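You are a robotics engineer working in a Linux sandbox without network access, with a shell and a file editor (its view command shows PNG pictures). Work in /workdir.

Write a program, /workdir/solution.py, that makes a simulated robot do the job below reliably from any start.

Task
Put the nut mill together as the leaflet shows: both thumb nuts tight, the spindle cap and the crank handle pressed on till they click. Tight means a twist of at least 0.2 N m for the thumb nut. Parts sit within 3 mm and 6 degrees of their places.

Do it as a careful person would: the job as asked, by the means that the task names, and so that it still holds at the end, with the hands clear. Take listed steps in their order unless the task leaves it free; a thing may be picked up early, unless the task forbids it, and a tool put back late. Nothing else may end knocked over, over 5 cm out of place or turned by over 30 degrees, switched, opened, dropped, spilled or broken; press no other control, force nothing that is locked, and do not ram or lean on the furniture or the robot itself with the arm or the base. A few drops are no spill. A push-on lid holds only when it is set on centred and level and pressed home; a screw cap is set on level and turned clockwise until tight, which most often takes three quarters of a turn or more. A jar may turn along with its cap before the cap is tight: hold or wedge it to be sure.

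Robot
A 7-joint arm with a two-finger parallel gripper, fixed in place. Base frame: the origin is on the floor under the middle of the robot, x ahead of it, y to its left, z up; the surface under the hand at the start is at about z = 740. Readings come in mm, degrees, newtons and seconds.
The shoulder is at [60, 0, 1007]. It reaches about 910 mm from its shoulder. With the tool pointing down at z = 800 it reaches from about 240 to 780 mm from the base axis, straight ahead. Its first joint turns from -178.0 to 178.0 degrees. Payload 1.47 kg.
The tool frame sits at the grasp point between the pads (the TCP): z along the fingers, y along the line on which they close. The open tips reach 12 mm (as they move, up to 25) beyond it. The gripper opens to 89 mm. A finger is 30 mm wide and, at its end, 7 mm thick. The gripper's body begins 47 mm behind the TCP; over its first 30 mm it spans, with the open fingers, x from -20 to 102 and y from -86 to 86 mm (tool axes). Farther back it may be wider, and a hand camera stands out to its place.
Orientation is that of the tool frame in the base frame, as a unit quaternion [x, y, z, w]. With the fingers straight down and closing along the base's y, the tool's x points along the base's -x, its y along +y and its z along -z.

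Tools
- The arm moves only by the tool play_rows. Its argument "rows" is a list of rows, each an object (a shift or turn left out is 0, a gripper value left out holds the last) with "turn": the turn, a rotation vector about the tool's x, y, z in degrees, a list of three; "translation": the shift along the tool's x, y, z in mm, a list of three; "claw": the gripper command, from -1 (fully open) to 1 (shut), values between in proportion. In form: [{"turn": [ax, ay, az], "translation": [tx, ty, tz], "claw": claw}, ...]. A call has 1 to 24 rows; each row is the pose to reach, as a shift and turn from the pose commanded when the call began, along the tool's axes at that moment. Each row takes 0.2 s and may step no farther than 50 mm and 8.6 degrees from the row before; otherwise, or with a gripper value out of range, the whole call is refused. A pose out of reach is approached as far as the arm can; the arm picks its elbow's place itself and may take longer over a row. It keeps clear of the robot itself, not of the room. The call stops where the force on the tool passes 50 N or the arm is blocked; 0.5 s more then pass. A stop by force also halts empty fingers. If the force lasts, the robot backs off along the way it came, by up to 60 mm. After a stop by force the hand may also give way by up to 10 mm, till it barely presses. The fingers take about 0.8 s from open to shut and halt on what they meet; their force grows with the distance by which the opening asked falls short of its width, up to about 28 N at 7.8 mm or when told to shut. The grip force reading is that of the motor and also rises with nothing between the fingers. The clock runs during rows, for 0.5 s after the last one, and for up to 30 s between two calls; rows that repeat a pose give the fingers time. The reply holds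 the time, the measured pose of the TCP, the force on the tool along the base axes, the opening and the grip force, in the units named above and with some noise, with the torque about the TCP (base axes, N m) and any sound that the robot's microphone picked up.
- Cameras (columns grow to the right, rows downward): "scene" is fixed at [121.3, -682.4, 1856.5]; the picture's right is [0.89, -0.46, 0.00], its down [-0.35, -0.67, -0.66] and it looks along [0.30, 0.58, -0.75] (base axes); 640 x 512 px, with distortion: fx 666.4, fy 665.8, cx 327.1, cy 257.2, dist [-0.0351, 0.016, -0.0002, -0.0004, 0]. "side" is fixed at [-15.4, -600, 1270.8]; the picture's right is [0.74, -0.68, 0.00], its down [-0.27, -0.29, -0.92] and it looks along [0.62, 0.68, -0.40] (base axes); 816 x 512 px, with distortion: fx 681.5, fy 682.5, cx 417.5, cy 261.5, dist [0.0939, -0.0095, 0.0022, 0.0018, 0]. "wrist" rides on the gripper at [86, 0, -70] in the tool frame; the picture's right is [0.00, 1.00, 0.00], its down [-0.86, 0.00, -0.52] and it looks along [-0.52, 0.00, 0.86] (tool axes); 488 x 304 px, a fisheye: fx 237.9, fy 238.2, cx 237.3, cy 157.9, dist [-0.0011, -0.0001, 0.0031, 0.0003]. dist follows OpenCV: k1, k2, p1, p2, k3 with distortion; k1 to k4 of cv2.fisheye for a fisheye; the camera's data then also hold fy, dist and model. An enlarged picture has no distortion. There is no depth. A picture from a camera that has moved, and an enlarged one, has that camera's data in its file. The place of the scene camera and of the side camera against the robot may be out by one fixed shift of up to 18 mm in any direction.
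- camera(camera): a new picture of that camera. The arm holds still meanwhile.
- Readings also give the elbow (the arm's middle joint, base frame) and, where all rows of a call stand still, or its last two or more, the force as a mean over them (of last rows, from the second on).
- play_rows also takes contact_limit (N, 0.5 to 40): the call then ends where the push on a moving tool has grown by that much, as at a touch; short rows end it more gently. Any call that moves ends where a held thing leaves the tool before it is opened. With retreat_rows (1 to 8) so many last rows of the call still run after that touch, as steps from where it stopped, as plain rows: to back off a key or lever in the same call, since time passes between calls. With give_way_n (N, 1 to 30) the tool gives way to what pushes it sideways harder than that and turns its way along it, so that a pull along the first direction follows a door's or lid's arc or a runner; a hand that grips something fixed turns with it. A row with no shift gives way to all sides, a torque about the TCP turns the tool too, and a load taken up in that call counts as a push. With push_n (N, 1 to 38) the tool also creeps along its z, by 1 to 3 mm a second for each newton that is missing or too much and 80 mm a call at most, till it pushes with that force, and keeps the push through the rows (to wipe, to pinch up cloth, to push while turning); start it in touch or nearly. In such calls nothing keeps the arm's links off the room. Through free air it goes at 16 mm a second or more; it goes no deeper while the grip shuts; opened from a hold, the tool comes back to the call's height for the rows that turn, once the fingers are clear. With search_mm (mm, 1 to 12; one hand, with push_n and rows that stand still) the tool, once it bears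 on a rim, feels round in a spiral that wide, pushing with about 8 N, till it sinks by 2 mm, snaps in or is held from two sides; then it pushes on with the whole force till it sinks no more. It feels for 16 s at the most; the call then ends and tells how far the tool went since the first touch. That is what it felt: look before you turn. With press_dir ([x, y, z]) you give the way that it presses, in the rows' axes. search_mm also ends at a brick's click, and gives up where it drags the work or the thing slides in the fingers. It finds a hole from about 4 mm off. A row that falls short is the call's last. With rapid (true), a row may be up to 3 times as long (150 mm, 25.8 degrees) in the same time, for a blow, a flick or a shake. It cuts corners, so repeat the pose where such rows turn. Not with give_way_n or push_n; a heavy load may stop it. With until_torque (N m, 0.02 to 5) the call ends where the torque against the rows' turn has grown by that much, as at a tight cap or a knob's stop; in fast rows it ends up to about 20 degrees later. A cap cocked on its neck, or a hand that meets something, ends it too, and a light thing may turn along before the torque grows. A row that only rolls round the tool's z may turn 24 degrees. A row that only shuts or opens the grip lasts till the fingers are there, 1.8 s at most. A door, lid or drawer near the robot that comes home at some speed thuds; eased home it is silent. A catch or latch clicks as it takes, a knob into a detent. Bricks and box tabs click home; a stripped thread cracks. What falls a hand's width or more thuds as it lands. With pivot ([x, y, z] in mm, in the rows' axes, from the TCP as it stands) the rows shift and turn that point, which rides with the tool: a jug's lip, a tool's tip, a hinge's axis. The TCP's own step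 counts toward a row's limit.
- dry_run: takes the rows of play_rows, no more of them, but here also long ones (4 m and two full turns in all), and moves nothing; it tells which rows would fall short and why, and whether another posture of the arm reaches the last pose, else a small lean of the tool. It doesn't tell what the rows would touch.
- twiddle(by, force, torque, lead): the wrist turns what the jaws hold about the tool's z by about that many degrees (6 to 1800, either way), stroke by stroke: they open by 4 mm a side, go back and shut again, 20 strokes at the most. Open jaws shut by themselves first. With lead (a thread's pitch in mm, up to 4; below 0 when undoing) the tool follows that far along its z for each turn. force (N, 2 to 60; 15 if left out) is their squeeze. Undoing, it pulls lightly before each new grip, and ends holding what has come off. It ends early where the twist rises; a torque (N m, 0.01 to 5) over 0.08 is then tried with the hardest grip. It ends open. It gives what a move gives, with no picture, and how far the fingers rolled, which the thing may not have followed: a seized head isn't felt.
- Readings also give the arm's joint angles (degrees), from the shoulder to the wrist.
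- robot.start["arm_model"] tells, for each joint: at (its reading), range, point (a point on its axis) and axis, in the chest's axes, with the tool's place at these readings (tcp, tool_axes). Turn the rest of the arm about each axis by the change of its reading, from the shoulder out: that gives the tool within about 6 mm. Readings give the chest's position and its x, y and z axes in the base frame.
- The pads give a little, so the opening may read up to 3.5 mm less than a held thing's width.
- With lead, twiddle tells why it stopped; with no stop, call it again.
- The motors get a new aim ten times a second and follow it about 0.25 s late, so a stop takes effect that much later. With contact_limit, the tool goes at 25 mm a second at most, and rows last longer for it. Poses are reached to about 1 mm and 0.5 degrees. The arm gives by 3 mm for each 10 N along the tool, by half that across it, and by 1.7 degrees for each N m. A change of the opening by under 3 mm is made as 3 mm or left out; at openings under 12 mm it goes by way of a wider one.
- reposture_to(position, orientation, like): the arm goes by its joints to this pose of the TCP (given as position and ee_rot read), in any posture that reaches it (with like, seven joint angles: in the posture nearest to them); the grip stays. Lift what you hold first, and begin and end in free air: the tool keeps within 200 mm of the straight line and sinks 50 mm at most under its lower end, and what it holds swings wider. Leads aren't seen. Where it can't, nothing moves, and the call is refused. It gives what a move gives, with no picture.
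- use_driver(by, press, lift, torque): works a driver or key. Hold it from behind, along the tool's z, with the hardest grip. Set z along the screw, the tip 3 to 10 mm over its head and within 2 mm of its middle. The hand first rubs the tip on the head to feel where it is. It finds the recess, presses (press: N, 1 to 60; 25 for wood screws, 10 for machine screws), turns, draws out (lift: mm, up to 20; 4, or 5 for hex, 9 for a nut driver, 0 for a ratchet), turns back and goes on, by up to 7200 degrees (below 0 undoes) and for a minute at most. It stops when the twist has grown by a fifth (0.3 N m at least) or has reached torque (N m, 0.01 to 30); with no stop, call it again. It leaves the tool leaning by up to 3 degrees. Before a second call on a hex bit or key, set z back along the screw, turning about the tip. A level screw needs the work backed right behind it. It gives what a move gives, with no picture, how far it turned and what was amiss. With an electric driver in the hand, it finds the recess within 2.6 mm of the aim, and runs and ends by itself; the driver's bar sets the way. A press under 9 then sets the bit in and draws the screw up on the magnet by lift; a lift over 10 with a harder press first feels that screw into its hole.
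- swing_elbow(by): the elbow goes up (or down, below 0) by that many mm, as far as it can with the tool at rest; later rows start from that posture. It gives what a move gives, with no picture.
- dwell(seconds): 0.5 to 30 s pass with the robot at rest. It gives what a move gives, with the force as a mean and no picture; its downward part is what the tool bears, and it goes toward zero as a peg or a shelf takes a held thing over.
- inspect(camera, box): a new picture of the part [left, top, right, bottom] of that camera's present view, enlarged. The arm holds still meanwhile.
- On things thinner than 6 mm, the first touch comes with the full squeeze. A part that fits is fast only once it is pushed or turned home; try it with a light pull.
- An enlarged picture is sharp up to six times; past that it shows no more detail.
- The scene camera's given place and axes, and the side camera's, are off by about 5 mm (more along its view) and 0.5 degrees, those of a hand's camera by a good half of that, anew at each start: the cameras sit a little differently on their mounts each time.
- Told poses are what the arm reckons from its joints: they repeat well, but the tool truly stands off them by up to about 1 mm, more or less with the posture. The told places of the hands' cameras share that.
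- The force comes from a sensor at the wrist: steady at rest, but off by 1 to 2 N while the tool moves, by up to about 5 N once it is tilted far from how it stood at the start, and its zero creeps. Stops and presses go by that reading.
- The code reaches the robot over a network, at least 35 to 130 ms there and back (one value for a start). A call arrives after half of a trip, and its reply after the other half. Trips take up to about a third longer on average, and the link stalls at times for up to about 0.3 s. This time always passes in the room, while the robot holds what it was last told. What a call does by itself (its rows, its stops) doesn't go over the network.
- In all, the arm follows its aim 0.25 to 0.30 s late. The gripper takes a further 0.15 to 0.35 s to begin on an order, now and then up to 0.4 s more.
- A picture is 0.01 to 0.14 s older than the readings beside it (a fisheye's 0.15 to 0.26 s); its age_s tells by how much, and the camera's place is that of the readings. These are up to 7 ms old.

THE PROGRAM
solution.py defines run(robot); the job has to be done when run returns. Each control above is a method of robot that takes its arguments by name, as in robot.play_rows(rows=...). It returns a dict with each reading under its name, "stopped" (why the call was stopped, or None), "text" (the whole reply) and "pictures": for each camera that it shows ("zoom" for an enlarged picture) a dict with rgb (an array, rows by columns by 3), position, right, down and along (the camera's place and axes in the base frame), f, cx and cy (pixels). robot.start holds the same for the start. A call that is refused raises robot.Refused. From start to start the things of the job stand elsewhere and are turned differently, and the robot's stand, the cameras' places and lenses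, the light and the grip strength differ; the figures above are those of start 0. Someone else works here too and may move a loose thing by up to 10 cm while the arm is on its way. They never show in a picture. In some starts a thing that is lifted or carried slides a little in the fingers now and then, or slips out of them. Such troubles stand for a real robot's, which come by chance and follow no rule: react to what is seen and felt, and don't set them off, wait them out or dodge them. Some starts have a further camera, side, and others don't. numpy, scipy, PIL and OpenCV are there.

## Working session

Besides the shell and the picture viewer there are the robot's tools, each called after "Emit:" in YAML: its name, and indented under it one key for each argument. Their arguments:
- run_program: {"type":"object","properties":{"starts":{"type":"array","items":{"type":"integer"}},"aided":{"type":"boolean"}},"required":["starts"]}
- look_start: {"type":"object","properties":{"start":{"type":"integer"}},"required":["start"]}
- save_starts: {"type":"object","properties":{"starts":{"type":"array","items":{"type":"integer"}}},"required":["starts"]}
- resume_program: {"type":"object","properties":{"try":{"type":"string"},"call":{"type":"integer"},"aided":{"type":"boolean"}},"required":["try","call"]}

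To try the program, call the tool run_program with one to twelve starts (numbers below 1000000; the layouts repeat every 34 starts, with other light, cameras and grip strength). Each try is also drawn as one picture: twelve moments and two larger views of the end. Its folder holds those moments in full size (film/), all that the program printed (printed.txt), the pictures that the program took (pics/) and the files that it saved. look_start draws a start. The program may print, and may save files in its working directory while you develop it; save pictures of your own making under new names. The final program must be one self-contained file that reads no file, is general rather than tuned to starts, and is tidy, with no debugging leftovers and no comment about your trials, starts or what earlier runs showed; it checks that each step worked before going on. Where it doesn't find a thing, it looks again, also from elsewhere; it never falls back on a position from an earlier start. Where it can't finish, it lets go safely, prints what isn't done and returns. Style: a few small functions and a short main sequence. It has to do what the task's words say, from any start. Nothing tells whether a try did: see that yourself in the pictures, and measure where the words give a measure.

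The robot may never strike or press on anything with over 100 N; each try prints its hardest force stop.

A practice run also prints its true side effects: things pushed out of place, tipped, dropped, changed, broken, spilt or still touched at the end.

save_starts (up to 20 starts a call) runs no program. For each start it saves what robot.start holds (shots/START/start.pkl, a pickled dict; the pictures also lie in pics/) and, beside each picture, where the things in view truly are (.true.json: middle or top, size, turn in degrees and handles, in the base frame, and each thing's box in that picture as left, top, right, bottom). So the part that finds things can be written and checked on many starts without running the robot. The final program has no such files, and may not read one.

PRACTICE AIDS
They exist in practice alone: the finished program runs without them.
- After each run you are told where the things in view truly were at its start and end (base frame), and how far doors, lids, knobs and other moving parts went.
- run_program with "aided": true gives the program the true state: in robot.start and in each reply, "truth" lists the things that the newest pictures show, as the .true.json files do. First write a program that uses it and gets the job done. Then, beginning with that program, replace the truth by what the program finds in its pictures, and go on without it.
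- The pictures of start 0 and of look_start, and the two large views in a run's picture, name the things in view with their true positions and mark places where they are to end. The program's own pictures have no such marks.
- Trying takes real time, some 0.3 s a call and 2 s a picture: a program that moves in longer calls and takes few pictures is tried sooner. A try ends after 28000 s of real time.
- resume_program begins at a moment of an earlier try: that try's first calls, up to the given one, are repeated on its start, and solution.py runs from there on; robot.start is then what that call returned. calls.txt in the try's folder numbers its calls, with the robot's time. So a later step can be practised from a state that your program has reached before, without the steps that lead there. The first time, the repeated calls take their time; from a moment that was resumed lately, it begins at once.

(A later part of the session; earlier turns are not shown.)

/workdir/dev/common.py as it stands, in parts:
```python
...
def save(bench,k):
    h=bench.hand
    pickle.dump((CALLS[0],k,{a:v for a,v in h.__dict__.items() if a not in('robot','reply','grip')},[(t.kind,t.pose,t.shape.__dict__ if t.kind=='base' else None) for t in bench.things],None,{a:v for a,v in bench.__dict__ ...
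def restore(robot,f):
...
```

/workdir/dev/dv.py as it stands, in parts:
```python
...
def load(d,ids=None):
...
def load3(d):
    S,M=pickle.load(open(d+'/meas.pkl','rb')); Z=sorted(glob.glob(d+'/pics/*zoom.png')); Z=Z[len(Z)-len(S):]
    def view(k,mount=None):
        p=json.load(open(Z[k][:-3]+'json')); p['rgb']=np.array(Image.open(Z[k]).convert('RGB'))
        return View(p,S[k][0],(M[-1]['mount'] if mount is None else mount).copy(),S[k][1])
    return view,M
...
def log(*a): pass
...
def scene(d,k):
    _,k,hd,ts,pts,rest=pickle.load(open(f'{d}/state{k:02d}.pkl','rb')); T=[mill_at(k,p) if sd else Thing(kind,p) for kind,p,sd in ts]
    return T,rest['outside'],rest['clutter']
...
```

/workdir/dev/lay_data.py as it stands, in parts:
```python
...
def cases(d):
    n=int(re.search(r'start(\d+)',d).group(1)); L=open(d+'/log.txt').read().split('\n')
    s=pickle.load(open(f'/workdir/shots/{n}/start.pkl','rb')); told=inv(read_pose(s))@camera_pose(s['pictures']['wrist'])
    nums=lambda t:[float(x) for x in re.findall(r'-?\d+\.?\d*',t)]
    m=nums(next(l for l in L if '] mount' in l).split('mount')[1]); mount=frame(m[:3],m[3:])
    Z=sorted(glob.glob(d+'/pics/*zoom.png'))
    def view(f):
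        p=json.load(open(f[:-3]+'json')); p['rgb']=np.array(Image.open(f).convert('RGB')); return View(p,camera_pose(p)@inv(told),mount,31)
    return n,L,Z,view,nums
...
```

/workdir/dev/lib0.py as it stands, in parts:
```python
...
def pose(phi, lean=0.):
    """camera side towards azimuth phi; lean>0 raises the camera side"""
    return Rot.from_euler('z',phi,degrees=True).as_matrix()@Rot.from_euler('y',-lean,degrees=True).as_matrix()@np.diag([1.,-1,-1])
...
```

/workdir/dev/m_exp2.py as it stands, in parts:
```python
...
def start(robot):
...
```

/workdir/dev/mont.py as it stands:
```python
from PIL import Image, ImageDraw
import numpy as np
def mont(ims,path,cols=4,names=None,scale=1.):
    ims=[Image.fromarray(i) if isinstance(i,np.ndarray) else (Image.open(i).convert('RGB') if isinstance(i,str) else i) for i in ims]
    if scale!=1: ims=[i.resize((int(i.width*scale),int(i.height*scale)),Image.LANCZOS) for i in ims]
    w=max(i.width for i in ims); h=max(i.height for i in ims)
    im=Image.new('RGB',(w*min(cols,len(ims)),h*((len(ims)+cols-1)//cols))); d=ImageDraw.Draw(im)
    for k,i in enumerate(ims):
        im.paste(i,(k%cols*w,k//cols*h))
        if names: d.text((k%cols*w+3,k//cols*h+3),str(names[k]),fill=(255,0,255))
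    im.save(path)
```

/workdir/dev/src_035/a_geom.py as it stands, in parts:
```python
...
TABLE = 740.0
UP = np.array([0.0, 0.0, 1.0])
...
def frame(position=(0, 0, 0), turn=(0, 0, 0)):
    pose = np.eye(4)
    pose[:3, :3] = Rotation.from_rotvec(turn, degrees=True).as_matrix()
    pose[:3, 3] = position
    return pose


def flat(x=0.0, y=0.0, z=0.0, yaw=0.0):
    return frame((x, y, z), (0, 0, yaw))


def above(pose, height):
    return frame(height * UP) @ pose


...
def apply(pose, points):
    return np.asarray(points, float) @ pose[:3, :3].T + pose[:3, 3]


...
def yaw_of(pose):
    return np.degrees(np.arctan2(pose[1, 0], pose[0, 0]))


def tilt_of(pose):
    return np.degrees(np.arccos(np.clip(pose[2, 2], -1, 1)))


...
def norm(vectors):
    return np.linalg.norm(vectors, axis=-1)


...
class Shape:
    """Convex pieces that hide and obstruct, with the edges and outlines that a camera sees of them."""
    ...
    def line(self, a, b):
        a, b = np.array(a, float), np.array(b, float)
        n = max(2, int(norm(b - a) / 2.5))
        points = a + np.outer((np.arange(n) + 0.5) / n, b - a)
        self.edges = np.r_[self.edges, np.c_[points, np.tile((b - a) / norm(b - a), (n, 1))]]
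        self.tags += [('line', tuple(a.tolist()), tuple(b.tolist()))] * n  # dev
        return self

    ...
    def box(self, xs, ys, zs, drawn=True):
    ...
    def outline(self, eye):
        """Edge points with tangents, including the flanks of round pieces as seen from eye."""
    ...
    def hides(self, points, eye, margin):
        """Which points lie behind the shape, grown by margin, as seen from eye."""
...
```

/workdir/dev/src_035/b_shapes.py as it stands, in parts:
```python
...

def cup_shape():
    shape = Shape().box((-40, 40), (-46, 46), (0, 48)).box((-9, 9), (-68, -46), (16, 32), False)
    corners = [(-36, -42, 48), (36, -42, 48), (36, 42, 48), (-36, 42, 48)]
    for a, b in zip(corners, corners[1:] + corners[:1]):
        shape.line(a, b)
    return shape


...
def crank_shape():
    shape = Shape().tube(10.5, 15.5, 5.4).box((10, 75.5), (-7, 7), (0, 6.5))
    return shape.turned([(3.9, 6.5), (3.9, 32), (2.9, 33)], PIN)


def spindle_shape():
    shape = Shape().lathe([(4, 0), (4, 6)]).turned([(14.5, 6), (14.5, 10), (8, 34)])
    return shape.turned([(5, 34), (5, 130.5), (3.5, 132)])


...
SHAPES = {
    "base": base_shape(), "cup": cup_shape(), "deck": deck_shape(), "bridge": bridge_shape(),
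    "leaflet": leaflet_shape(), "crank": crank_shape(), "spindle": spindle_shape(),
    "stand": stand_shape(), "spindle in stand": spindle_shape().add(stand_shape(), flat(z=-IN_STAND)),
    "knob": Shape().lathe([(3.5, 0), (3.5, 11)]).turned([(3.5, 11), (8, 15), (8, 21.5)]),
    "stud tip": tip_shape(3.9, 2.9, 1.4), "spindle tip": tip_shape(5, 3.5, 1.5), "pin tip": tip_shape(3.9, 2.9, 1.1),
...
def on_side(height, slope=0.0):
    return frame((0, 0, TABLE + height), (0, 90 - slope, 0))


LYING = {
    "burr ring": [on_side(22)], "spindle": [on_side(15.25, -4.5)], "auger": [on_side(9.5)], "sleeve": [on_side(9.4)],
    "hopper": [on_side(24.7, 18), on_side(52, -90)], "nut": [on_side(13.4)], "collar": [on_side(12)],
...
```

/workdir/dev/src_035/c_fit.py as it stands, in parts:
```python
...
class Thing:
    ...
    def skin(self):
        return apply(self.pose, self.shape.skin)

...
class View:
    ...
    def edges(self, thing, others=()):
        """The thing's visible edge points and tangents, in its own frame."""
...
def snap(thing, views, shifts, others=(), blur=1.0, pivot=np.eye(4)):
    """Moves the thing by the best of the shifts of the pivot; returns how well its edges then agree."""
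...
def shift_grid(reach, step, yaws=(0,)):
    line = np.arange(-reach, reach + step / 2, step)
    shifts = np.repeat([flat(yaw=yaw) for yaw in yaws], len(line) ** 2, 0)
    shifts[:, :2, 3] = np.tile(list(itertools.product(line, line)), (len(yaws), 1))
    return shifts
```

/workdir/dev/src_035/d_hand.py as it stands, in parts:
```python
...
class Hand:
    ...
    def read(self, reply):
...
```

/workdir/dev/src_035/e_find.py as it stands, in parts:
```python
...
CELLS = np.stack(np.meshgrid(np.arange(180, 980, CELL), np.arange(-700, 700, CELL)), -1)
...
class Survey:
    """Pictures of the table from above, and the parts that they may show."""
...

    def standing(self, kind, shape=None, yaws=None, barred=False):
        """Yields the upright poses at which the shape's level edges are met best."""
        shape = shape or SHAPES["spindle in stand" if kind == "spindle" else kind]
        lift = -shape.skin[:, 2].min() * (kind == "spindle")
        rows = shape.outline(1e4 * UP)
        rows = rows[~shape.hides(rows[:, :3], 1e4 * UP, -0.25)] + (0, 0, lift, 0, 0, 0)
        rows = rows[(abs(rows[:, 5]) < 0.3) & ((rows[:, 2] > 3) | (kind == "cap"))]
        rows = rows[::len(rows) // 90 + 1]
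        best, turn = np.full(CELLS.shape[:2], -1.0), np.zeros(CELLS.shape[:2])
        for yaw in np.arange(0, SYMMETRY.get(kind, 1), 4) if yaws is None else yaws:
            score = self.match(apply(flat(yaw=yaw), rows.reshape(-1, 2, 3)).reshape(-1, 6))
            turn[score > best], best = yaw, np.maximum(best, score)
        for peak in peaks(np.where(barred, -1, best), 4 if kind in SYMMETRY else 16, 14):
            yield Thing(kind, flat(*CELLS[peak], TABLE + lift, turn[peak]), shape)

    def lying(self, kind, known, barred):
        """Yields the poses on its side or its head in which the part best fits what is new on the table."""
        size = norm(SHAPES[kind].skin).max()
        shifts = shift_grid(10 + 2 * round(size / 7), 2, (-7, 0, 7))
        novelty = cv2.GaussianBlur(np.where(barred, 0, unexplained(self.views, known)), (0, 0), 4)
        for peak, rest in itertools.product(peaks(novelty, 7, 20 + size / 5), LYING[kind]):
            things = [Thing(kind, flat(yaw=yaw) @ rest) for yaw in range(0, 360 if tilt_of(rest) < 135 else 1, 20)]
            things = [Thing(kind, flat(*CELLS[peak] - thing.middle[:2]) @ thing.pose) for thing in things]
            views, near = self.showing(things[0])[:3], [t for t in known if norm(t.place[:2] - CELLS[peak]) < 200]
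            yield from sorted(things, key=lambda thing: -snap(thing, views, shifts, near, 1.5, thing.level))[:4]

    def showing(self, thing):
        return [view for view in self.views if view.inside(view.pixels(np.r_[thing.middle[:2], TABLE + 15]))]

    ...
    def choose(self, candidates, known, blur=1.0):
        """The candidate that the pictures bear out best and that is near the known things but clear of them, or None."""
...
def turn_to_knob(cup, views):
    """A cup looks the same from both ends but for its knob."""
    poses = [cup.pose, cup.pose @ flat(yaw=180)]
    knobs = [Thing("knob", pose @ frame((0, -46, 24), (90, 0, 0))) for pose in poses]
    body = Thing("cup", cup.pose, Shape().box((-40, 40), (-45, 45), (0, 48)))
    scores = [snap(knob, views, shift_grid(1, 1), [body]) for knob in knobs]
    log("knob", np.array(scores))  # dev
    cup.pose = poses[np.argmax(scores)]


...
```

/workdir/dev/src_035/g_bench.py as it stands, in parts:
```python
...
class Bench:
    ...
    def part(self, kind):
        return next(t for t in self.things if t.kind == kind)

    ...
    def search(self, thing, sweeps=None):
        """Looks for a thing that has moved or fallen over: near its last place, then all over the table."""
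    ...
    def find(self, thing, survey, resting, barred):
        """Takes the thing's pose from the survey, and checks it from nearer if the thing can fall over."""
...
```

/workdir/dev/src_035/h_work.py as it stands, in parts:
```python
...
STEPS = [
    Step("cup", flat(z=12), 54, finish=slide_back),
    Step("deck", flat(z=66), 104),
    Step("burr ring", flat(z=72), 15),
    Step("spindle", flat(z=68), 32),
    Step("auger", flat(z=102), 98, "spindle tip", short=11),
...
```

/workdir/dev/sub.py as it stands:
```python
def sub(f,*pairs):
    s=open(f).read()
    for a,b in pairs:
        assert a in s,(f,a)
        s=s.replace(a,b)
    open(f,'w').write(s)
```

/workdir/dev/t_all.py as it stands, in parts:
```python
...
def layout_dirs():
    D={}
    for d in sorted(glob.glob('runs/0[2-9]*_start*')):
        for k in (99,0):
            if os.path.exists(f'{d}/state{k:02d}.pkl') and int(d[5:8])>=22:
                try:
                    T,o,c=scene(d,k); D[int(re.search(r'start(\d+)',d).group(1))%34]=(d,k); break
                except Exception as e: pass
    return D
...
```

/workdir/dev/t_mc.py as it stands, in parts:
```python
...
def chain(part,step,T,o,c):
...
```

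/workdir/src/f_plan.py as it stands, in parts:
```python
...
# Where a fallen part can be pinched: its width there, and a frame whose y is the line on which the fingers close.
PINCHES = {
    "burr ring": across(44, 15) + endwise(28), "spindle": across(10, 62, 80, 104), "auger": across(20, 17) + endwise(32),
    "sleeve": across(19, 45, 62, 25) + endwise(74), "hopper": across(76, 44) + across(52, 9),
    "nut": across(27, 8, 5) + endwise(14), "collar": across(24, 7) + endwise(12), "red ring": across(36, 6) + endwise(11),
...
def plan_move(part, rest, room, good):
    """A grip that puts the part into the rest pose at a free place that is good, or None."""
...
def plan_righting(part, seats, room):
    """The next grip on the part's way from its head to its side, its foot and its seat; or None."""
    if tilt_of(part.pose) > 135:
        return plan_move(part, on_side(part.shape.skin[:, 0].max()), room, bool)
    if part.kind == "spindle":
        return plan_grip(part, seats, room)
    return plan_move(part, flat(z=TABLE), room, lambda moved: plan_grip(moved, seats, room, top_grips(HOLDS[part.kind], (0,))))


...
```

```bash
cd /workdir && cat > dev/t_x.py <<'EOF'
from dv import *
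import re,os
n=0
for d in sorted(glob.glob('runs/0[2-9]*_start*')):
    if not os.path.exists(d+'/log.txt') or int(d[5:8]) in (26,27,28): continue
    L=open(d+'/log.txt').read()
    if '=== step 0' not in L: continue
    n+=1
    for m in re.finditer(r'MISHAP the part has slipped.*?hand at (\[.*?\])',L):
        step=int((['99']+re.findall(r'=== step (\d+)',L[:m.start()]))[-1])
        nxt=L[m.end():]; nxt=nxt[:nxt.find('=== step')]
        f=re.search(r'find %s \| ([^|\n]*)'%STEPS[step].kind,nxt); s=re.search(r'SEAT (.*)',nxt)
        first=min([x for x in (f,s) if x],key=lambda x:x.start(),default=None)
        print(d[5:],STEPS[step].kind,m.group(1),'|',first and first.group(0)[:50],'|',f and f.group(1),'FAILED' if 'FAILED' in nxt+L[m.end():][len(nxt):len(nxt)+1] and '=== step' not in L[m.end():] else '')
print(n)
EOF
python3 dev/t_x.py
```

```text
023_start39 nut [ -30.86 -186.78  158.5 ] | find nut | 0.87 0.00 [384.  15.] up  | 0.87 0.00 [384.  15.] up  
023_start39 nut [  -4.04 -149.8   150.8 ] | find nut | 0.87 0.00 [405.  -4.] up  | 0.87 0.00 [405.  -4.] up  
023_start39 crank [136.95   9.9  105.8 ] | find crank | 0.43 0.03 [655. 386.] 176  | 0.43 0.03 [655. 386.] 176  FAILED
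023_start40 bridge [-97.47 117.97 254.  ] | find bridge | 0.80 0.00 [742.  95.] up  | 0.80 0.00 [742.  95.] up  
023_start40 nut [-112.38  -36.02  151.5 ] | find nut | 0.88 0.00 [573. 125.] up  | 0.88 0.00 [573. 125.] up  
023_start42 red ring [225.25 315.47 247.1 ] | find red ring | 0.89 0.00 [ 608. -421.] up  | 0.89 0.00 [ 608. -421.] up  
023_start42 red ring [215.85 332.23 174.3 ] | find red ring | 0.91 0.00 [ 600. -456.] up  | 0.91 0.00 [ 600. -456.] up  
023_start42 red ring [ 82.52 153.43 265.9 ] | find red ring | 0.90 0.00 [ 605. -236.] up  | 0.90 0.00 [ 605. -236.] up  
023_start42 handle [ -4.8  181.86 162.2 ] | find handle | 0.70 0.00 [ 684. -179.] up  | 0.70 0.00 [ 684. -179.] up  
023_start44 hopper [240.85 147.62 205.1 ] | find hopper | 0.78 0.10 [662. -19.] 0  | 0.78 0.10 [662. -19.] 0  FAILED
025_start46 cup [ -0.39 -48.93  99.6 ] | SEAT cup 0.69 0.66 [ 1.5  -0.32  1.15] -0.10 TRUE  | None 
025_start46 hopper [ 131.57 -231.97  197.6 ] | find hopper | 0.67 0.01 [800. -30.] 22  | 0.67 0.01 [800. -30.] 22  
025_start46 hopper [ 69.32 155.18 196.7 ] | find hopper | 0.90 0.00 [574. 285.] up  | 0.90 0.00 [574. 285.] up  
025_start46 bridge [123.36 -98.12 265.1 ] | find bridge | 0.78 0.00 [711.  66.] up  | 0.78 0.00 [711.  66.] up  
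025_start49 auger [-20.29 -78.14 284.2 ] | SEAT auger 0.23 -0.01 [-0.48 -0.49  0.68] -0.00 TR | 0.71 0.01 [591. -32.] up  
025_start49 bridge [127.33   7.56 147.  ] | find bridge | 0.80 0.00 [741.  68.] up  | 0.80 0.00 [741.  68.] up  
025_start49 bridge [130.53   7.27  81.  ] | find bridge | 0.81 0.00 [741.  68.] up  | 0.81 0.00 [741.  68.] up  
025_start50 nut [ 25.08 167.05 145.8 ] | find nut | 0.89 0.00 [660. -62.] up  | 0.89 0.00 [660. -62.] up  FAILED
025_start70 burr ring [-200.93  -38.15  217.3 ] | find burr ring | 0.57 0.00 [391.  87.] up  | 0.57 0.00 [391.  87.] up  
025_start70 red ring [  20.03 -223.79  150.1 ] | find red ring | 0.90 0.00 [ 611. -122.] up  | 0.90 0.00 [ 611. -122.] up  
025_start71 bridge [ 150.74 -157.41   86.3 ] | find bridge | 0.82 0.00 [374. -38.] up  | 0.82 0.00 [374. -38.] up  
025_start71 nut [-57.15  98.24 164.8 ] | find nut | 0.56 0.00 [629. 165.] 82  | 0.56 0.00 [629. 165.] 82  FAILED
025_start71 nut [-71.33 101.03 184.7 ] | find nut | 0.89 0.00 [683. 149.] up  | 0.89 0.00 [683. 149.] up  FAILED
025_start73 red ring [205.26 -36.68 266.4 ] | find red ring | 0.90 0.00 [ 500. -194.] up  | 0.90 0.00 [ 500. -194.] up  
029_start19 burr ring [122.21 160.94 235.6 ] | None | None FAILED
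029_start23 deck [ 28.63 314.93 226.9 ] | find deck | 0.76 0.00 [706. 261.] up  | 0.76 0.00 [706. 261.] up  
029_start23 bridge [251.63 141.27 173.4 ] | find bridge | 0.81 0.00 [657. -23.] up  | 0.81 0.00 [657. -23.] up  
029_start23 nut [ 26.06 168.49 250.8 ] | find nut | 0.49 0.00 [507. 198.] -149  | 0.49 0.00 [507. 198.] -149  
029_start80 crank [ -75.21 -154.05  274.5 ] | find crank | 0.47 0.00 [525. -29.] 131  | 0.47 0.00 [525. -29.] 131  
029_start81 cup [ -5.42 -49.57 271.9 ] | SEAT cup 0.15 [-0.1  -0.13 18.29] -0.00 TRUE [-210 | 0.45 0.01 [342. 345.] up FAILED
030_start24 hopper [232.07 199.06 289.2 ] | find hopper | 0.89 0.00 [ 782. -112.] up  | 0.89 0.00 [ 782. -112.] up  
030_start24 red ring [212.63 -98.96 128.3 ] | find red ring | 0.90 0.00 [447. -20.] up  | 0.90 0.00 [447. -20.] up  
030_start24 red ring [ 50.82 -23.03 265.6 ] | SEAT red ring 0.31 [ 0.01 -0.01 15.51] 0.00  | 0.89 0.00 [517.  61.] up  
030_start25 spindle [-160.37  188.39  204.7 ] | find spindle | 0.59 0.00 [717. 260.] up  | 0.59 0.00 [717. 260.] up  
030_start25 handle [ 68.02 191.29 291.4 ] | find handle | 0.70 0.00 [684.  44.] -2  | 0.70 0.00 [684.  44.] -2  
030_start26 hopper [ 151.76 -221.81  301.7 ] | find hopper | 0.86 0.00 [ 816. -223.] up  | 0.86 0.00 [ 816. -223.] up  
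030_start26 nut [-131.54  -50.68  173.7 ] | find nut | 0.59 0.00 [567. -10.] 51  | 0.59 0.00 [567. -10.] 51  
030_start26 handle [-39.42 118.34 289.9 ] | find handle | 0.80 0.00 [513.  80.] 13  | 0.80 0.00 [513.  80.] 13  FAILED
030_start32 cup [-194.3   -70.17  214.5 ] | find cup | 0.74 0.00 [371. 163.] up  | 0.74 0.00 [371. 163.] up  
030_start32 burr ring [-55.04 -94.37 252.3 ] | find burr ring | 0.67 0.00 [359.  71.] up  | 0.67 0.00 [359.  71.] up  
030_start32 nut [106.24  55.4  267.6 ] | find nut | 0.89 0.00 [ 571. -104.] up  | 0.89 0.00 [ 571. -104.] up  
032_start26 cup [ -0.74 -49.93 112.5 ] | SEAT cup 0.73 [ 1.99 -1.35  1.52] 0.20 TRUE [ 0.2  | None 
035_start82 cup [ 110.89 -172.79  127.9 ] | find cup | 0.72 0.00 [557. 258.] up  | 0.72 0.00 [557. 258.] up  
035_start85 handle [106.72  45.36 250.5 ] | find handle | 0.74 0.00 [782.  81.] -55  | 0.74 0.00 [782.  81.] -55  
035_start89 burr ring [309.55  31.04 214.3 ] | find burr ring | 0.63 0.00 [ 568. -248.] up  | 0.63 0.00 [ 568. -248.] up  
035_start89 burr ring [308.97  31.85 248.9 ] | find burr ring | 0.62 0.00 [ 570. -247.] up  | 0.62 0.00 [ 570. -247.] up  
66
```

```bash
cd /workdir && cat dev/m_lay.py dev/t_lie.py; grep -v "there?" runs/029_start81/log.txt | sed -n '22,60p' | cut -c1-190; ls runs/029_start81/pics | tail -5
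```

```text
RESUME=None
BASES={0: (516, 129), 1: (438, 68), 2: (596, 113), 3: (530, 110), 4: (530, 60), 5: (533, 9), 6: (593, 10), 7: (574, 91), 8: (564, -27), 9: (577, 153), 10: (527, 128), 11: (574, 161), 12: (564, 126), 13: (520, 136), 14: (598, 68), 15: (610, 61), 16: (527, -4)}
PLAN={1:['crank','cap^'],4:['cap^','hopper^'],6:['crank','hopper^'],9:['crank','cap^'],7:['nut','sleeve','crank'],10:['handle','hopper^']}
class Fallen(Thing):
    lying=True
def put(bench,part,rest,rng):
    room=bench.room(part)
    g=plan_move(Fallen(part.kind,part.pose),rest,room,lambda m:rng.random()<0.15) or plan_move(Fallen(part.kind,part.pose),rest,room,bool)
    if not g: return False
    take(bench,part,g); set_down(bench,g.goal); bench.hand.rise(CRUISE)
    log('LAY',part.kind,part.middle,tilt_of(part.pose),versus(bench.hand,part,True))
    bench.search(part); log('FOUND',part.kind,tilt_of(part.pose),part.middle,versus(bench.hand,part,True))
    return True
def heady(part):
    t=Thing(part.kind,on_side(0,-70 if part.kind=='hopper' else -78)); return above(t.pose,TABLE-t.skin[:,2].min())
def run(robot):
    AIDED[0]='truth' in robot.start
    robot=Counted(robot)
    try:
        bench,first=restore(robot,RESUME) if RESUME else (Bench(Hand(robot)),0)
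        rng=np.random.default_rng(int(bench.mill.place[0])); hand=bench.hand
        KINDS=PLAN[min(PLAN,key=lambda n:norm(bench.mill.place[:2]-BASES[n]))]
        for name in KINDS:
            kind=name.strip('^'); part=bench.part(kind)
            try:
                bench.relax_arm()
                rest=LYING[kind][rng.integers(2)] if kind=='crank' else on_side(part.shape.skin[:,0].max())
                if not put(bench,part,rest,rng): log('NOLAY',kind); continue
                bench.relax_arm()
                if '^' in name and not put(bench,part,heady(part),rng): log('NOHEAD',kind)
                step=next(s for s in STEPS if s.kind==kind)
                for _ in range(5):
                    bench.relax_arm()
                    if part.lying:
                        make_room(bench,part,turns_of(kind,bench.mill.pose@step.seat@flat(z=step.short)))
                        log('MOVED',kind,tilt_of(part.pose),part.middle,versus(hand,part,True))
                log('STOOD',kind,(inv(bench.mill.pose)@part.pose)[:3,3],versus(hand,part,True))
            except Mishap as m:
                log('MISHAP',m,versus(hand,part,True)); back_off(bench)
        log('DONE')
    except Mishap as m: log('FAILED',m,versus(hand,part,True))
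    finally: pickle.dump((SHOTS,MEAS),open('meas.pkl','wb')); pickle.dump(FINDS,open('finds.pkl','wb'))
from t_chain import *
import collections
rng=np.random.default_rng(int(sys.argv[1])); R=collections.defaultdict(list)
for n in map(int,sys.argv[2:]):
    out=[]
    for k,s in enumerate(STEPS):
        if s.kind not in LYING or not glob.glob(f'runs/023_start{n}/state{k:02d}.pkl'): continue
        T,outside,clutter=scene(f'runs/023_start{n}',k)
        part=next(t for t in T if t.kind==s.kind); T.remove(part)
        rests=LYING[s.kind]+([on_side(18,-90)] if s.kind=='cap' else [])
        for rest in rests:
            while True:
                p=Thing(s.kind,flat(yaw=rng.uniform(0,360))@rest); c=part.place[:2]+(T[0].place-part.place)[:2]*rng.uniform(0,1)*(rng.random()<.5)
                p.pose=flat(*(c+rng.normal(0,45,2)-p.middle[:2]))@p.pose
                if min(t.shape.distance(apply(inv(t.pose),p.skin)).min() for t in T)>0 and at_cells(outside,p.middle)[0]<25 and not any(overlaps(p,t) for t in T): break
            ok,o=chain(p,s,T,outside,clutter,False)
            near=min(T,key=lambda t:t.shape.distance(apply(inv(t.pose),p.skin)).min())
            key=s.kind+('^' if tilt_of(rest)>135 else '')
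            R[key].append(str(len(o)) if ok else 'X')
            if not ok:
                print(n,key,o,near.kind,round(near.shape.distance(apply(inv(near.pose),p.skin)).min()),p.middle.round(),flush=True)
                pickle.dump((n,k,p.pose),open(f'/tmp/fail_{n}_{k}_{rests.index(rest) if len(rests)==1 else int(tilt_of(rest)>135)}.pkl','wb'))
print({k:''.join(sorted(v)) for k,v in R.items()})
[60] plan cup 2.76 [ 32.07 503.72 801.49 -44.32  -0.  ] [  15.62  490.33  813.49 -101.95    0.  ]
[62]    see cup 0.69 0.54 d [-0.02  1.04  0.  ] turn [-0.   0.   0.8] err [ 0.7 -2.3 -0. ] t0
[62]    see cup 0.66 0.65 d [-0.7   0.75  0.  ] turn [-0.   -0.   -0.07] err [ 0.1 -1.9 -0. ] t0
[64]    see cup 0.71 0.69 d [ 0.12 -0.1  -0.  ] turn [ 0.   0.  -0.9] err [ 0.8 -2.3  0. ] t0
[67]       feel False left [0.12 0.08 0.01] f [-0.14 -0.38  0.31] 20.40
[68]    see cup 0.72 0.73 d [ 0.43  0.35 -0.  ] turn [0.   0.   0.11] err [ 1.2 -2.7 -0. ] t0
[69]    grasped 5.30 [-0.1  -0.35  0.35]
[71]       > ['stopped in row 10: the held thing left the tool; the commanded pose is now the measured one'] [-0.2  0.1  0.1] 0.00
[72] MISHAP the part has slipped out of the fingers False hand at [ -5.42 -49.57 271.9 ] TRUE [-210.3 -168.8    0. ] tilt 176 yaw -89.0
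[75]    see cup 0.08 0.45 d [ 1.91  1.59 -0.19] turn [-0.   -0.01  0.11] err [ 177.  -201.9   12.2] t180
[75]    see cup 0.15 0.44 d [ -0.21   0.12 -18.28] turn [ 0.08 -0.05 -0.  ] err [ 178.2 -199.8   30.3] t180
[76] SEAT cup 0.15 [-0.1  -0.13 18.29] -0.00 TRUE [-210.9 -162.9    0. ] tilt 180 yaw -90.0
[78]    see cup 0.17 0.45 d [ 1.96  2.01 -0.51] turn [-0.01 -0.01 -0.78] err [ 176.5 -202.    12.5] t180
[78]    see cup 0.27 0.58 d [-0.03  0.11 -7.9 ] turn [ 0.07  0.   -0.1 ] err [ 178.3 -199.8   19.9] t180
[79] SEAT cup 0.27 [-0.02 -0.1   7.9 ] -0.10 TRUE [-210.9 -162.9    0. ] tilt 180 yaw -90.0
[82]    see cup 0.09 0.43 d [ 1.74 -0.39  0.03] turn [-0.01  0.01 -0.11] err [ 177.3 -198.4   12. ] t180
[82]    see cup 0.19 0.46 d [ -0.04   0.15 -17.79] turn [-0.06 -0.04 -0.49] err [ 178.4 -199.8   29.8] t180
[83] SEAT cup 0.19 [-0.05  0.1  17.79] -0.50 TRUE [-210.9 -162.9    0. ] tilt 180 yaw -90.0
[96] find cup | 0.45 0.01 [342. 345.] up
[96] knob [ 0.36 -0.03]
[96] plan cup 2.72 [ 41.99 465.09 801.49 -36.99   0.  ] [  15.62  490.33  813.49 -101.95    0.  ]
[98]    see cup 0.44 0.56 d [-0.28  1.73  0.  ] turn [ 0.   -0.   -0.66] err [-1.1 18.2 -0. ] t180
[98]    see cup 0.44 0.56 d [-0.28  1.73  0.  ] turn [ 0.   -0.   -0.66] err [-1.1 18.2 -0. ] t180
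[100]    see cup 0.50 0.59 d [ 0.67 -0.82  0.  ] turn [-0.    0.    0.03] err [-0.5 19.1 -0. ] t180
[103]       feel True left [ 0.74  0.25 11.91] f [ 0.14 -0.34  1.53] 20.40
[105]       feel True left [ 0.14  0.15 12.01] f [-0.06 -0.17  1.23] 20.40
[106] MISHAP something is in the way of the cup False hand at [-186.1  -163.74   73.5 ] TRUE [-210.9 -162.9    0. ] tilt 180 yaw -90.0
[121] find cup | 0.41 0.05 [342. 366.] up
[121] knob [-0.01  0.19]
[121] plan cup 3.17 [ 42.13 465.28 801.49 141.87   0.  ] [ 15.62 490.33 813.49  78.05  -0.  ]
[123]    see cup 0.41 0.46 d [-0.09 -0.29  0.  ] turn [ 0.   -0.    0.15] err [-0.8 20.7 -0. ] t180
[123]    see cup 0.41 0.46 d [-0.09 -0.29  0.  ] turn [ 0.   -0.    0.15] err [-0.8 20.7 -0. ] t180
[125]    see cup 0.46 0.49 d [ 0.56 -0.09  0.  ] turn [-0.   -0.   -0.47] err [-1.4 20.5 -0. ] t180
[128]       feel True left [ 0.12  0.43 12.51] f [0.13 0.42 1.37] 20.40
[130]       feel True left [-0.08  0.73 12.41] f [-0.49 -0.18  0.83] 20.40
[131] MISHAP something is in the way of the cup False hand at [-188.19 -165.11   73.9 ] TRUE [-211.8 -161.7    0. ] tilt 180 yaw -89.0
[146] find cup | 0.43 0.04 [343. 347.] up
[146] knob [ 0.19 -0.01]
[146] plan cup 10.72 [ 42.09 467.17 801.49 -37.09   0.  ] [  15.62  490.33  813.49 -101.95    0.  ]
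400_zoom.png
402_zoom.json
402_zoom.png
403_zoom.json
403_zoom.png
```

```bash
cd /workdir && cat > dev/t_edit.py <<'EOF'
from sub import sub
sub('src/b_shapes.py',
('''def cup_shape():
    shape = Shape().box((-40, 40), (-46, 46), (0, 48)).box((-9, 9), (-68, -46), (16, 32), False)
    corners = [(-36, -42, 48), (36, -42, 48), (36, 42, 48), (-36, 42, 48)]
    for a, b in zip(corners, corners[1:] + corners[:1]):
        shape.line(a, b)
    return shape
''','''def rim_shape():
    shape, corners = Shape(), [(-36, -42, 48), (36, -42, 48), (36, 42, 48), (-36, 42, 48)]
    for a, b in zip(corners, corners[1:] + corners[:1]):
        shape.line(a, b)
    return shape


def cup_shape():
    return rim_shape().box((-40, 40), (-46, 46), (0, 48)).box((-9, 9), (-68, -46), (16, 32), False)
'''),
('''"crank": crank_shape(), "spindle": spindle_shape(),''','''"crank": crank_shape(), "spindle": spindle_shape(), "rim": rim_shape(),'''),
('''LYING = {
''','''ON_ITS_BACK = on_side(46) @ flat(yaw=-90)
LYING = {
    "cup": [ON_ITS_BACK, on_side(40), on_side(48, -90)],
'''))
sub('src/e_find.py',
('''    def standing(self, kind, shape=None, yaws=None, barred=False):
        """Yields the upright poses at which the shape's level edges are met best."""
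        shape = shape or SHAPES["spindle in stand" if kind == "spindle" else kind]
        lift = -shape.skin[:, 2].min() * (kind == "spindle")
        rows = shape.outline(1e4 * UP)
        rows = rows[~shape.hides(rows[:, :3], 1e4 * UP, -0.25)] + (0, 0, lift, 0, 0, 0)
''','''    def standing(self, kind, shape=None, yaws=None, barred=False, rest=flat(z=TABLE)):
        """Yields the shape in the rest pose, moved and turned to where its level edges are met best."""
        shape = shape or SHAPES["spindle in stand" if kind == "spindle" else kind]
        rest = above(rest, -shape.skin[:, 2].min() * (kind == "spindle"))
        eye = 1e4 * rest[2, :3]
        rows = shape.outline(eye)
        rows = rows[~shape.hides(rows[:, :3], eye, -0.25)]
        rows = np.c_[apply(rest, rows[:, :3]) - TABLE * UP, rows[:, 3:] @ rest[:3, :3].T]
'''),
('''yield Thing(kind, flat(*CELLS[peak], TABLE + lift, turn[peak]), shape)''','''yield Thing(kind, flat(*CELLS[peak], 0, turn[peak]) @ rest, shape)'''),
('''        size = norm(SHAPES[kind].skin).max()
''','''        if kind == "cup":
            yield from (cup for rest in LYING[kind] for cup in self.standing(kind, None, range(0, 180, 4), barred, rest))
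            return
        size = norm(SHAPES[kind].skin).max()
'''),
('''    """A cup looks the same from both ends but for its knob."""
    poses = [cup.pose, cup.pose @ flat(yaw=180)]
    knobs = [Thing("knob", pose @ frame((0, -46, 24), (90, 0, 0))) for pose in poses]
    body = Thing("cup", cup.pose, Shape().box((-40, 40), (-45, 45), (0, 48)))
    scores = [snap(knob, views, shift_grid(1, 1), [body]) for knob in knobs]
    log("knob", np.array(scores))  # dev
    cup.pose = poses[np.argmax(scores)]
''','''    """A cup turned end for end differs only in where its knob and its inner rim are."""
    def evidence(mark, chance):
        seeing = [view for view in views if len(view.edges(mark, body)) > 12]
        return snap(mark, seeing, shift_grid(1, 1), body) - chance if seeing else 0

    body = [Thing("cup", cup.pose, Shape().box((-39, 39), (-45, 45), (1.5, 46.5)))]
    poses = [cup.pose @ frame(24 * UP, turn) @ flat(z=-24) for turn in np.r_[[0 * UP], 180 * np.eye(3)]]
    log("knob", *[np.array([tilt_of(p), evidence(Thing("rim", p), 0.0), evidence(Thing("knob", p @ frame((0, -46, 24), (90, 0, 0))), 0.0)]) for p in poses])  # dev
    cup.pose = max((pose for pose in poses if pose[2, 1] < 0.7), key=lambda pose: (
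        evidence(Thing("rim", pose), 0.3) + evidence(Thing("knob", pose @ frame((0, -46, 24), (90, 0, 0))), 0.1)))
'''))
sub('src/f_plan.py',
('''PINCHES = {
''','''PINCHES = {
    "cup": [(80, flat(0, -20, 24, 90))] + [(48, frame((x, -36, 24), (90, 0, 0))) for x in (-30, 30)],
'''),
('''    if tilt_of(part.pose) > 135:
''','''    if part.kind == "cup" and part.lying and part.pose[2, 1] > -0.7:
        return plan_move(part, ON_ITS_BACK, room, bool)
    if tilt_of(part.pose) > 135:
'''))
EOF
python3 dev/t_edit.py
cat > dev/t_x.py <<'EOF'
from t_mc import *
import dv
dv.log=lambda *a: print('   ',*a)
def views_of(d,a,b):
    view,M=load3(d); return [view(k) for k in range(a,b)]
for d in sorted(glob.glob('runs/035_start*'))[:8]+['runs/029_start81']:
    T,o,c=scene(d,0); cup=next(t for t in T if t.kind=='cup'); S=Survey(views_of(d,0,32)); p=cup.pose.copy()
    turn_to_knob(cup,S.showing(cup)); print(d,abs(cup.pose-p).max().round(1))
F=pickle.load(open(d+'/finds.pkl','rb')); n=F[0][0]; S=Survey(views_of(d,n-8,n)); t0=time.time()
T.remove(cup); cand=list(S.standing('cup'))+list(S.lying('cup',T,False)); f=S.choose(cand,T); print(f.middle,tilt_of(f.pose),yaw_of(f.pose),time.time()-t0)
for rest in LYING['cup']+[on_side(40)@flat(yaw=180)]:
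    for yaw in (0,70,200):
        q=Thing('cup',flat(420,300,0,yaw)@rest); t0=time.time(); print(round(tilt_of(rest)),yaw,chain(q,STEPS[0],T,o,c),round(time.time()-t0))
EOF
python3 dev/t_x.py
```

```text
    knob [0.   0.74 0.24] [180.     0.    -0.03] [180.     0.     0.24] [ 0.    0.74 -0.03]
runs/035_start104 0.0
    knob [0.   0.84 0.32] [180.     0.    -0.02] [180.     0.     0.32] [ 0.    0.84 -0.02]
runs/035_start133 0.0
    knob [0.   0.79 0.27] [180.   0.   0.] [180.     0.     0.27] [0.   0.79 0.  ]
runs/035_start82 0.0
    knob [0.   0.86 0.23] [180.     0.     0.04] [180.     0.     0.23] [0.   0.86 0.04]
runs/035_start83 0.0
    knob [0.   0.81 0.28] [180.     0.     0.08] [180.     0.     0.28] [0.   0.81 0.08]
runs/035_start84 0.0
    knob [0.   0.85 0.21] [180.     0.     0.01] [180.     0.     0.21] [0.   0.85 0.01]
runs/035_start85 0.0
    knob [0.   0.78 0.24] [180.     0.     0.03] [180.     0.     0.24] [0.   0.78 0.03]
runs/035_start88 0.0
    knob [0.   0.83 0.31] [180.     0.     0.04] [180.     0.     0.31] [0.   0.83 0.04]
runs/035_start89 0.0
    knob [0.   0.81 0.29] [180.     0.    -0.03] [180.     0.     0.29] [ 0.    0.81 -0.03]
runs/029_start81 0.0
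    find cup | 0.65 0.00 [342. 345.] 4 | 0.45 0.01 [342. 345.] up | 0.18 0.19 [543. 504.] 0 | 0.15 0.16 [490. 496.] -2
    knob [180.     0.     0.35] [ 0.    0.11 -0.01] [0.   0.11 0.35] [180.     0.    -0.01]
[342.   345.11 764.  ] 180.0 -176.0 12.174083709716797
90 0 (True, 'M8 S3', np.float64(3.1573356860278974)) 2
90 70 (True, 'm2 M9 S2', np.float64(2.420951580179795)) 6
90 200 (True, 'M8 S3', np.float64(3.1573356860278974)) 2
90 0 (True, 'M7 M8 S3', np.float64(3.1573356860278974)) 3
90 70 (True, 'M6 M8 S3', np.float64(3.1573356860278974)) 4
90 200 (True, 'M6 M8 S3', np.float64(3.1573356860278974)) 4
180 0 (True, 'M7 M7 S3', np.float64(2.8192940332313174)) 3
180 70 (True, 'M7 M7 S3', np.float64(2.8192940332313174)) 3
180 200 (True, 'm3 M8 M7 S3', np.float64(2.8192940332313174)) 6
90 0 (True, 'M9 M8 S3', np.float64(3.1573356860278974)) 3
90 70 (True, 'M8 m2 M8 S3', np.float64(3.1573356860278974)) 6
90 200 (True, 'M8 m2 M8 S3', np.float64(3.1573356860278974)) 7
```

```bash
cd /workdir && wc -l src/*.py && cat dev/m_lay.py && cat dev/m_full.py && cat dev/common.py && cat dev/release.sh dev/build.sh
```

```text
  184 src/a_geom.py
  119 src/b_shapes.py
  197 src/c_fit.py
  168 src/d_hand.py
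  203 src/e_find.py
  284 src/f_plan.py
  206 src/g_bench.py
  304 src/h_work.py
   13 src/z_main.py
 1678 total
RESUME=None
BASES={0: (516, 129), 1: (438, 68), 2: (596, 113), 3: (530, 110), 4: (530, 60), 5: (533, 9), 6: (593, 10), 7: (574, 91), 8: (564, -27), 9: (577, 153), 10: (527, 128), 11: (574, 161), 12: (564, 126), 13: (520, 136), 14: (598, 68), 15: (610, 61), 16: (527, -4)}
PLAN={1:['crank','cap^'],4:['cap^','hopper^'],6:['crank','hopper^'],9:['crank','cap^'],7:['nut','sleeve','crank'],10:['handle','hopper^']}
class Fallen(Thing):
    lying=True
def put(bench,part,rest,rng):
    room=bench.room(part)
    g=plan_move(Fallen(part.kind,part.pose),rest,room,lambda m:rng.random()<0.15) or plan_move(Fallen(part.kind,part.pose),rest,room,bool)
    if not g: return False
    take(bench,part,g); set_down(bench,g.goal); bench.hand.rise(CRUISE)
    log('LAY',part.kind,part.middle,tilt_of(part.pose),versus(bench.hand,part,True))
    bench.search(part); log('FOUND',part.kind,tilt_of(part.pose),part.middle,versus(bench.hand,part,True))
    return True
def heady(part):
    t=Thing(part.kind,on_side(0,-70 if part.kind=='hopper' else -78)); return above(t.pose,TABLE-t.skin[:,2].min())
def run(robot):
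    AIDED[0]='truth' in robot.start
    robot=Counted(robot)
    try:
        bench,first=restore(robot,RESUME) if RESUME else (Bench(Hand(robot)),0)
        rng=np.random.default_rng(int(bench.mill.place[0])); hand=bench.hand
        KINDS=PLAN[min(PLAN,key=lambda n:norm(bench.mill.place[:2]-BASES[n]))]
        for name in KINDS:
            kind=name.strip('^'); part=bench.part(kind)
            try:
                bench.relax_arm()
                rest=LYING[kind][rng.integers(2)] if kind=='crank' else on_side(part.shape.skin[:,0].max())
                if not put(bench,part,rest,rng): log('NOLAY',kind); continue
                bench.relax_arm()
                if '^' in name and not put(bench,part,heady(part),rng): log('NOHEAD',kind)
                step=next(s for s in STEPS if s.kind==kind)
                for _ in range(5):
                    bench.relax_arm()
                    if part.lying:
                        make_room(bench,part,turns_of(kind,bench.mill.pose@step.seat@flat(z=step.short)))
                        log('MOVED',kind,tilt_of(part.pose),part.middle,versus(hand,part,True))
                log('STOOD',kind,(inv(bench.mill.pose)@part.pose)[:3,3],versus(hand,part,True))
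            except Mishap as m:
                log('MISHAP',m,versus(hand,part,True)); back_off(bench)
        log('DONE')
    except Mishap as m: log('FAILED',m,versus(hand,part,True))
    finally: pickle.dump((SHOTS,MEAS),open('meas.pkl','wb')); pickle.dump(FINDS,open('finds.pkl','wb'))
RESUME=None
def run(robot):
    AIDED[0]='truth' in robot.start
    robot=Counted(robot)
    try:
        bench,first=restore(robot,RESUME) if RESUME else (Bench(Hand(robot)),0)
        if first==0: save(bench,99); settle(bench)
        for k in range(first,len(STEPS)):
            STEP[0]=k; save(bench,k); fit(bench,STEPS[k])
        log('DONE')
    except Mishap as m: log('FAILED',m)
    finally: pickle.dump((SHOTS,MEAS),open('meas.pkl','wb')); pickle.dump(FINDS,open('finds.pkl','wb'))
import pickle, json, os
from PIL import Image
np.set_printoptions(precision=2, suppress=True, linewidth=200)
NAMES={'nut mill base':'base','meal cup':'cup','mill deck':'deck','burr ring':'burr ring','burr spindle':'spindle','feed auger':'auger','copper hopper':'hopper','spacer sleeve':'sleeve','mill bridge':'bridge','blue thrust collar':'collar','red setting ring':'red ring','mill crank':'crank','thumb nut':'nut','spindle cap':'cap','handle':'handle'}
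def from_truth(t):
    k=NAMES[t['name']]; off={'cup':(0,11,0),'crank':(-32.75,0,0)}.get(k,(0,0,0))
    return Thing(k,flat(t['centre'][0],t['centre'][1],t['foot_top_z'][0],t['yaw'])@frame(off))
CALLS=[0]
class Counted:
    def __init__(s,r): s.r=r; s.start=r.start; s.Refused=r.Refused
    def __getattr__(s,n):
        def f(**k):
            out=getattr(s.r,n)(**k); CALLS[0]+=1; return out
        return f
def shot(view,things,others,name):
    im=np.clip(np.exp(view.image)-20,0,255).astype(np.uint8).copy()
    for t in things:
        rows=view.edges(t,others)
        for u,v in view.pixels(apply(t.pose,rows[:,:3])) if len(rows) else (): im[int(round(v)),int(round(u))]=(255,0,255)
    Image.fromarray(im).save('o%03d_%s.png'%(CALLS[0],name.replace(' ','_')))
def extra(h): return [l for l in h.reply['text'].split('\n') if l.split(':')[0] not in('truth','stops so far','t','position','ee_rot','contact_force','mean force','torque','gripper_width','gripper_force','joint angles','elbow','chest position','chest axes') and not l.startswith('joints allow') and 'changed by as much as was asked' not in l]
def log(*a):
    with open('log.txt','a') as f: print('[%d]'%CALLS[0],*[('%.2f'%x if isinstance(x,float) else x) for x in a],file=f)
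    if a[0] in ('DONE','FAILED'): print(*a)
def versus(h,t,scene=False):
    tr=h.robot.camera(camera='scene').get('truth',[]) if scene and AIDED[0] else h.reply.get('truth',[])
    k=t.kind
    c=[x for x in tr if NAMES.get(x['name'])==k]
    if not c: return ''
    x=min(c,key=lambda x:norm(np.array(x['centre'])-t.place)); p=from_truth(x)
    if scene:
        b=[from_truth(y) for y in tr if y['name']=='nut mill base']
        return 'TRUE %s tilt %s yaw %s'%((inv(b[0].pose)@p.pose)[:3,3].round(1) if b else x['centre'],x['tilt'],wrap(x['yaw']-yaw_of(b[0].pose)).round() if b else '')
    return 'err %s t%s'%(((t.middle-x['centre']) if t.lying else (t.place-p.place)).round(1),x['tilt'])
AIDED=[False]
def save(bench,k):
    h=bench.hand
    pickle.dump((CALLS[0],k,{a:v for a,v in h.__dict__.items() if a not in('robot','reply','grip')},[(t.kind,t.pose,t.shape.__dict__ if t.kind=='base' else None) for t in bench.things],None,{a:v for a,v in bench.__dict__.items() if a not in ('hand','things','mill','area','stand')}),open('state%02d.pkl'%k,'wb')); log('=== step',k,'t',h.reply['t'])
def restore(robot,f):
    if isinstance(f,list): f=min(f,key=lambda x:norm(pickle.load(open(x,'rb'))[2]['pose'][:3,3]-robot.start['position']))
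    CALLS[0],k,d,ts,pts,rest=pickle.load(open(f,'rb')); h=Hand.__new__(Hand); h.__dict__.update(d); h.robot=robot; h.reply=robot.start; h.load=None; old=h.pose; h.read(robot.start); h.aim=h.aim if norm(old-h.pose).max()<1 else h.pose
    b=Bench.__new__(Bench); b.failed=[]; b.__dict__.update(rest); b.hand=h; b.things=[]
    for kind,p,sd in ts:
        t=Thing(kind,p)
        if sd:
            t.shape=base_shape(); b.mill=t; h.clicked=False
            for s in STEPS[:k]: t.shape.add(SHAPES[s.kind],s.seat)
        if kind=='spindle' and k<=3 and not any(x[0]=='stand' for x in ts): t.shape=SHAPES['spindle in stand']
        b.things.append(t)
    return b,k

MEAS=[]; FINDS=[]
def note(b,t,before,score,others):
    h=b.hand
    MEAS.append(dict(shot=len(SHOTS)-1,call=CALLS[0],kind=t.kind,before=before,after=t.pose.copy(),score=score,others=[(o.kind,o.pose.copy()) for o in others],load=h.load is t,pads=getattr(h,'pads',None),truth=h.reply.get('truth'),step=STEP[0],mount=h.mount.copy()))
STEP=[0]
#!/bin/bash
cd /workdir; cat src/[a-z]_*.py | grep -v '# dev$' > solution.py; bash dev/lint.sh; wc solution.py
#!/bin/bash
# build.sh main.py -> solution.py
cd /workdir; cat src/[a-y]_*.py "$@" > solution.py
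```

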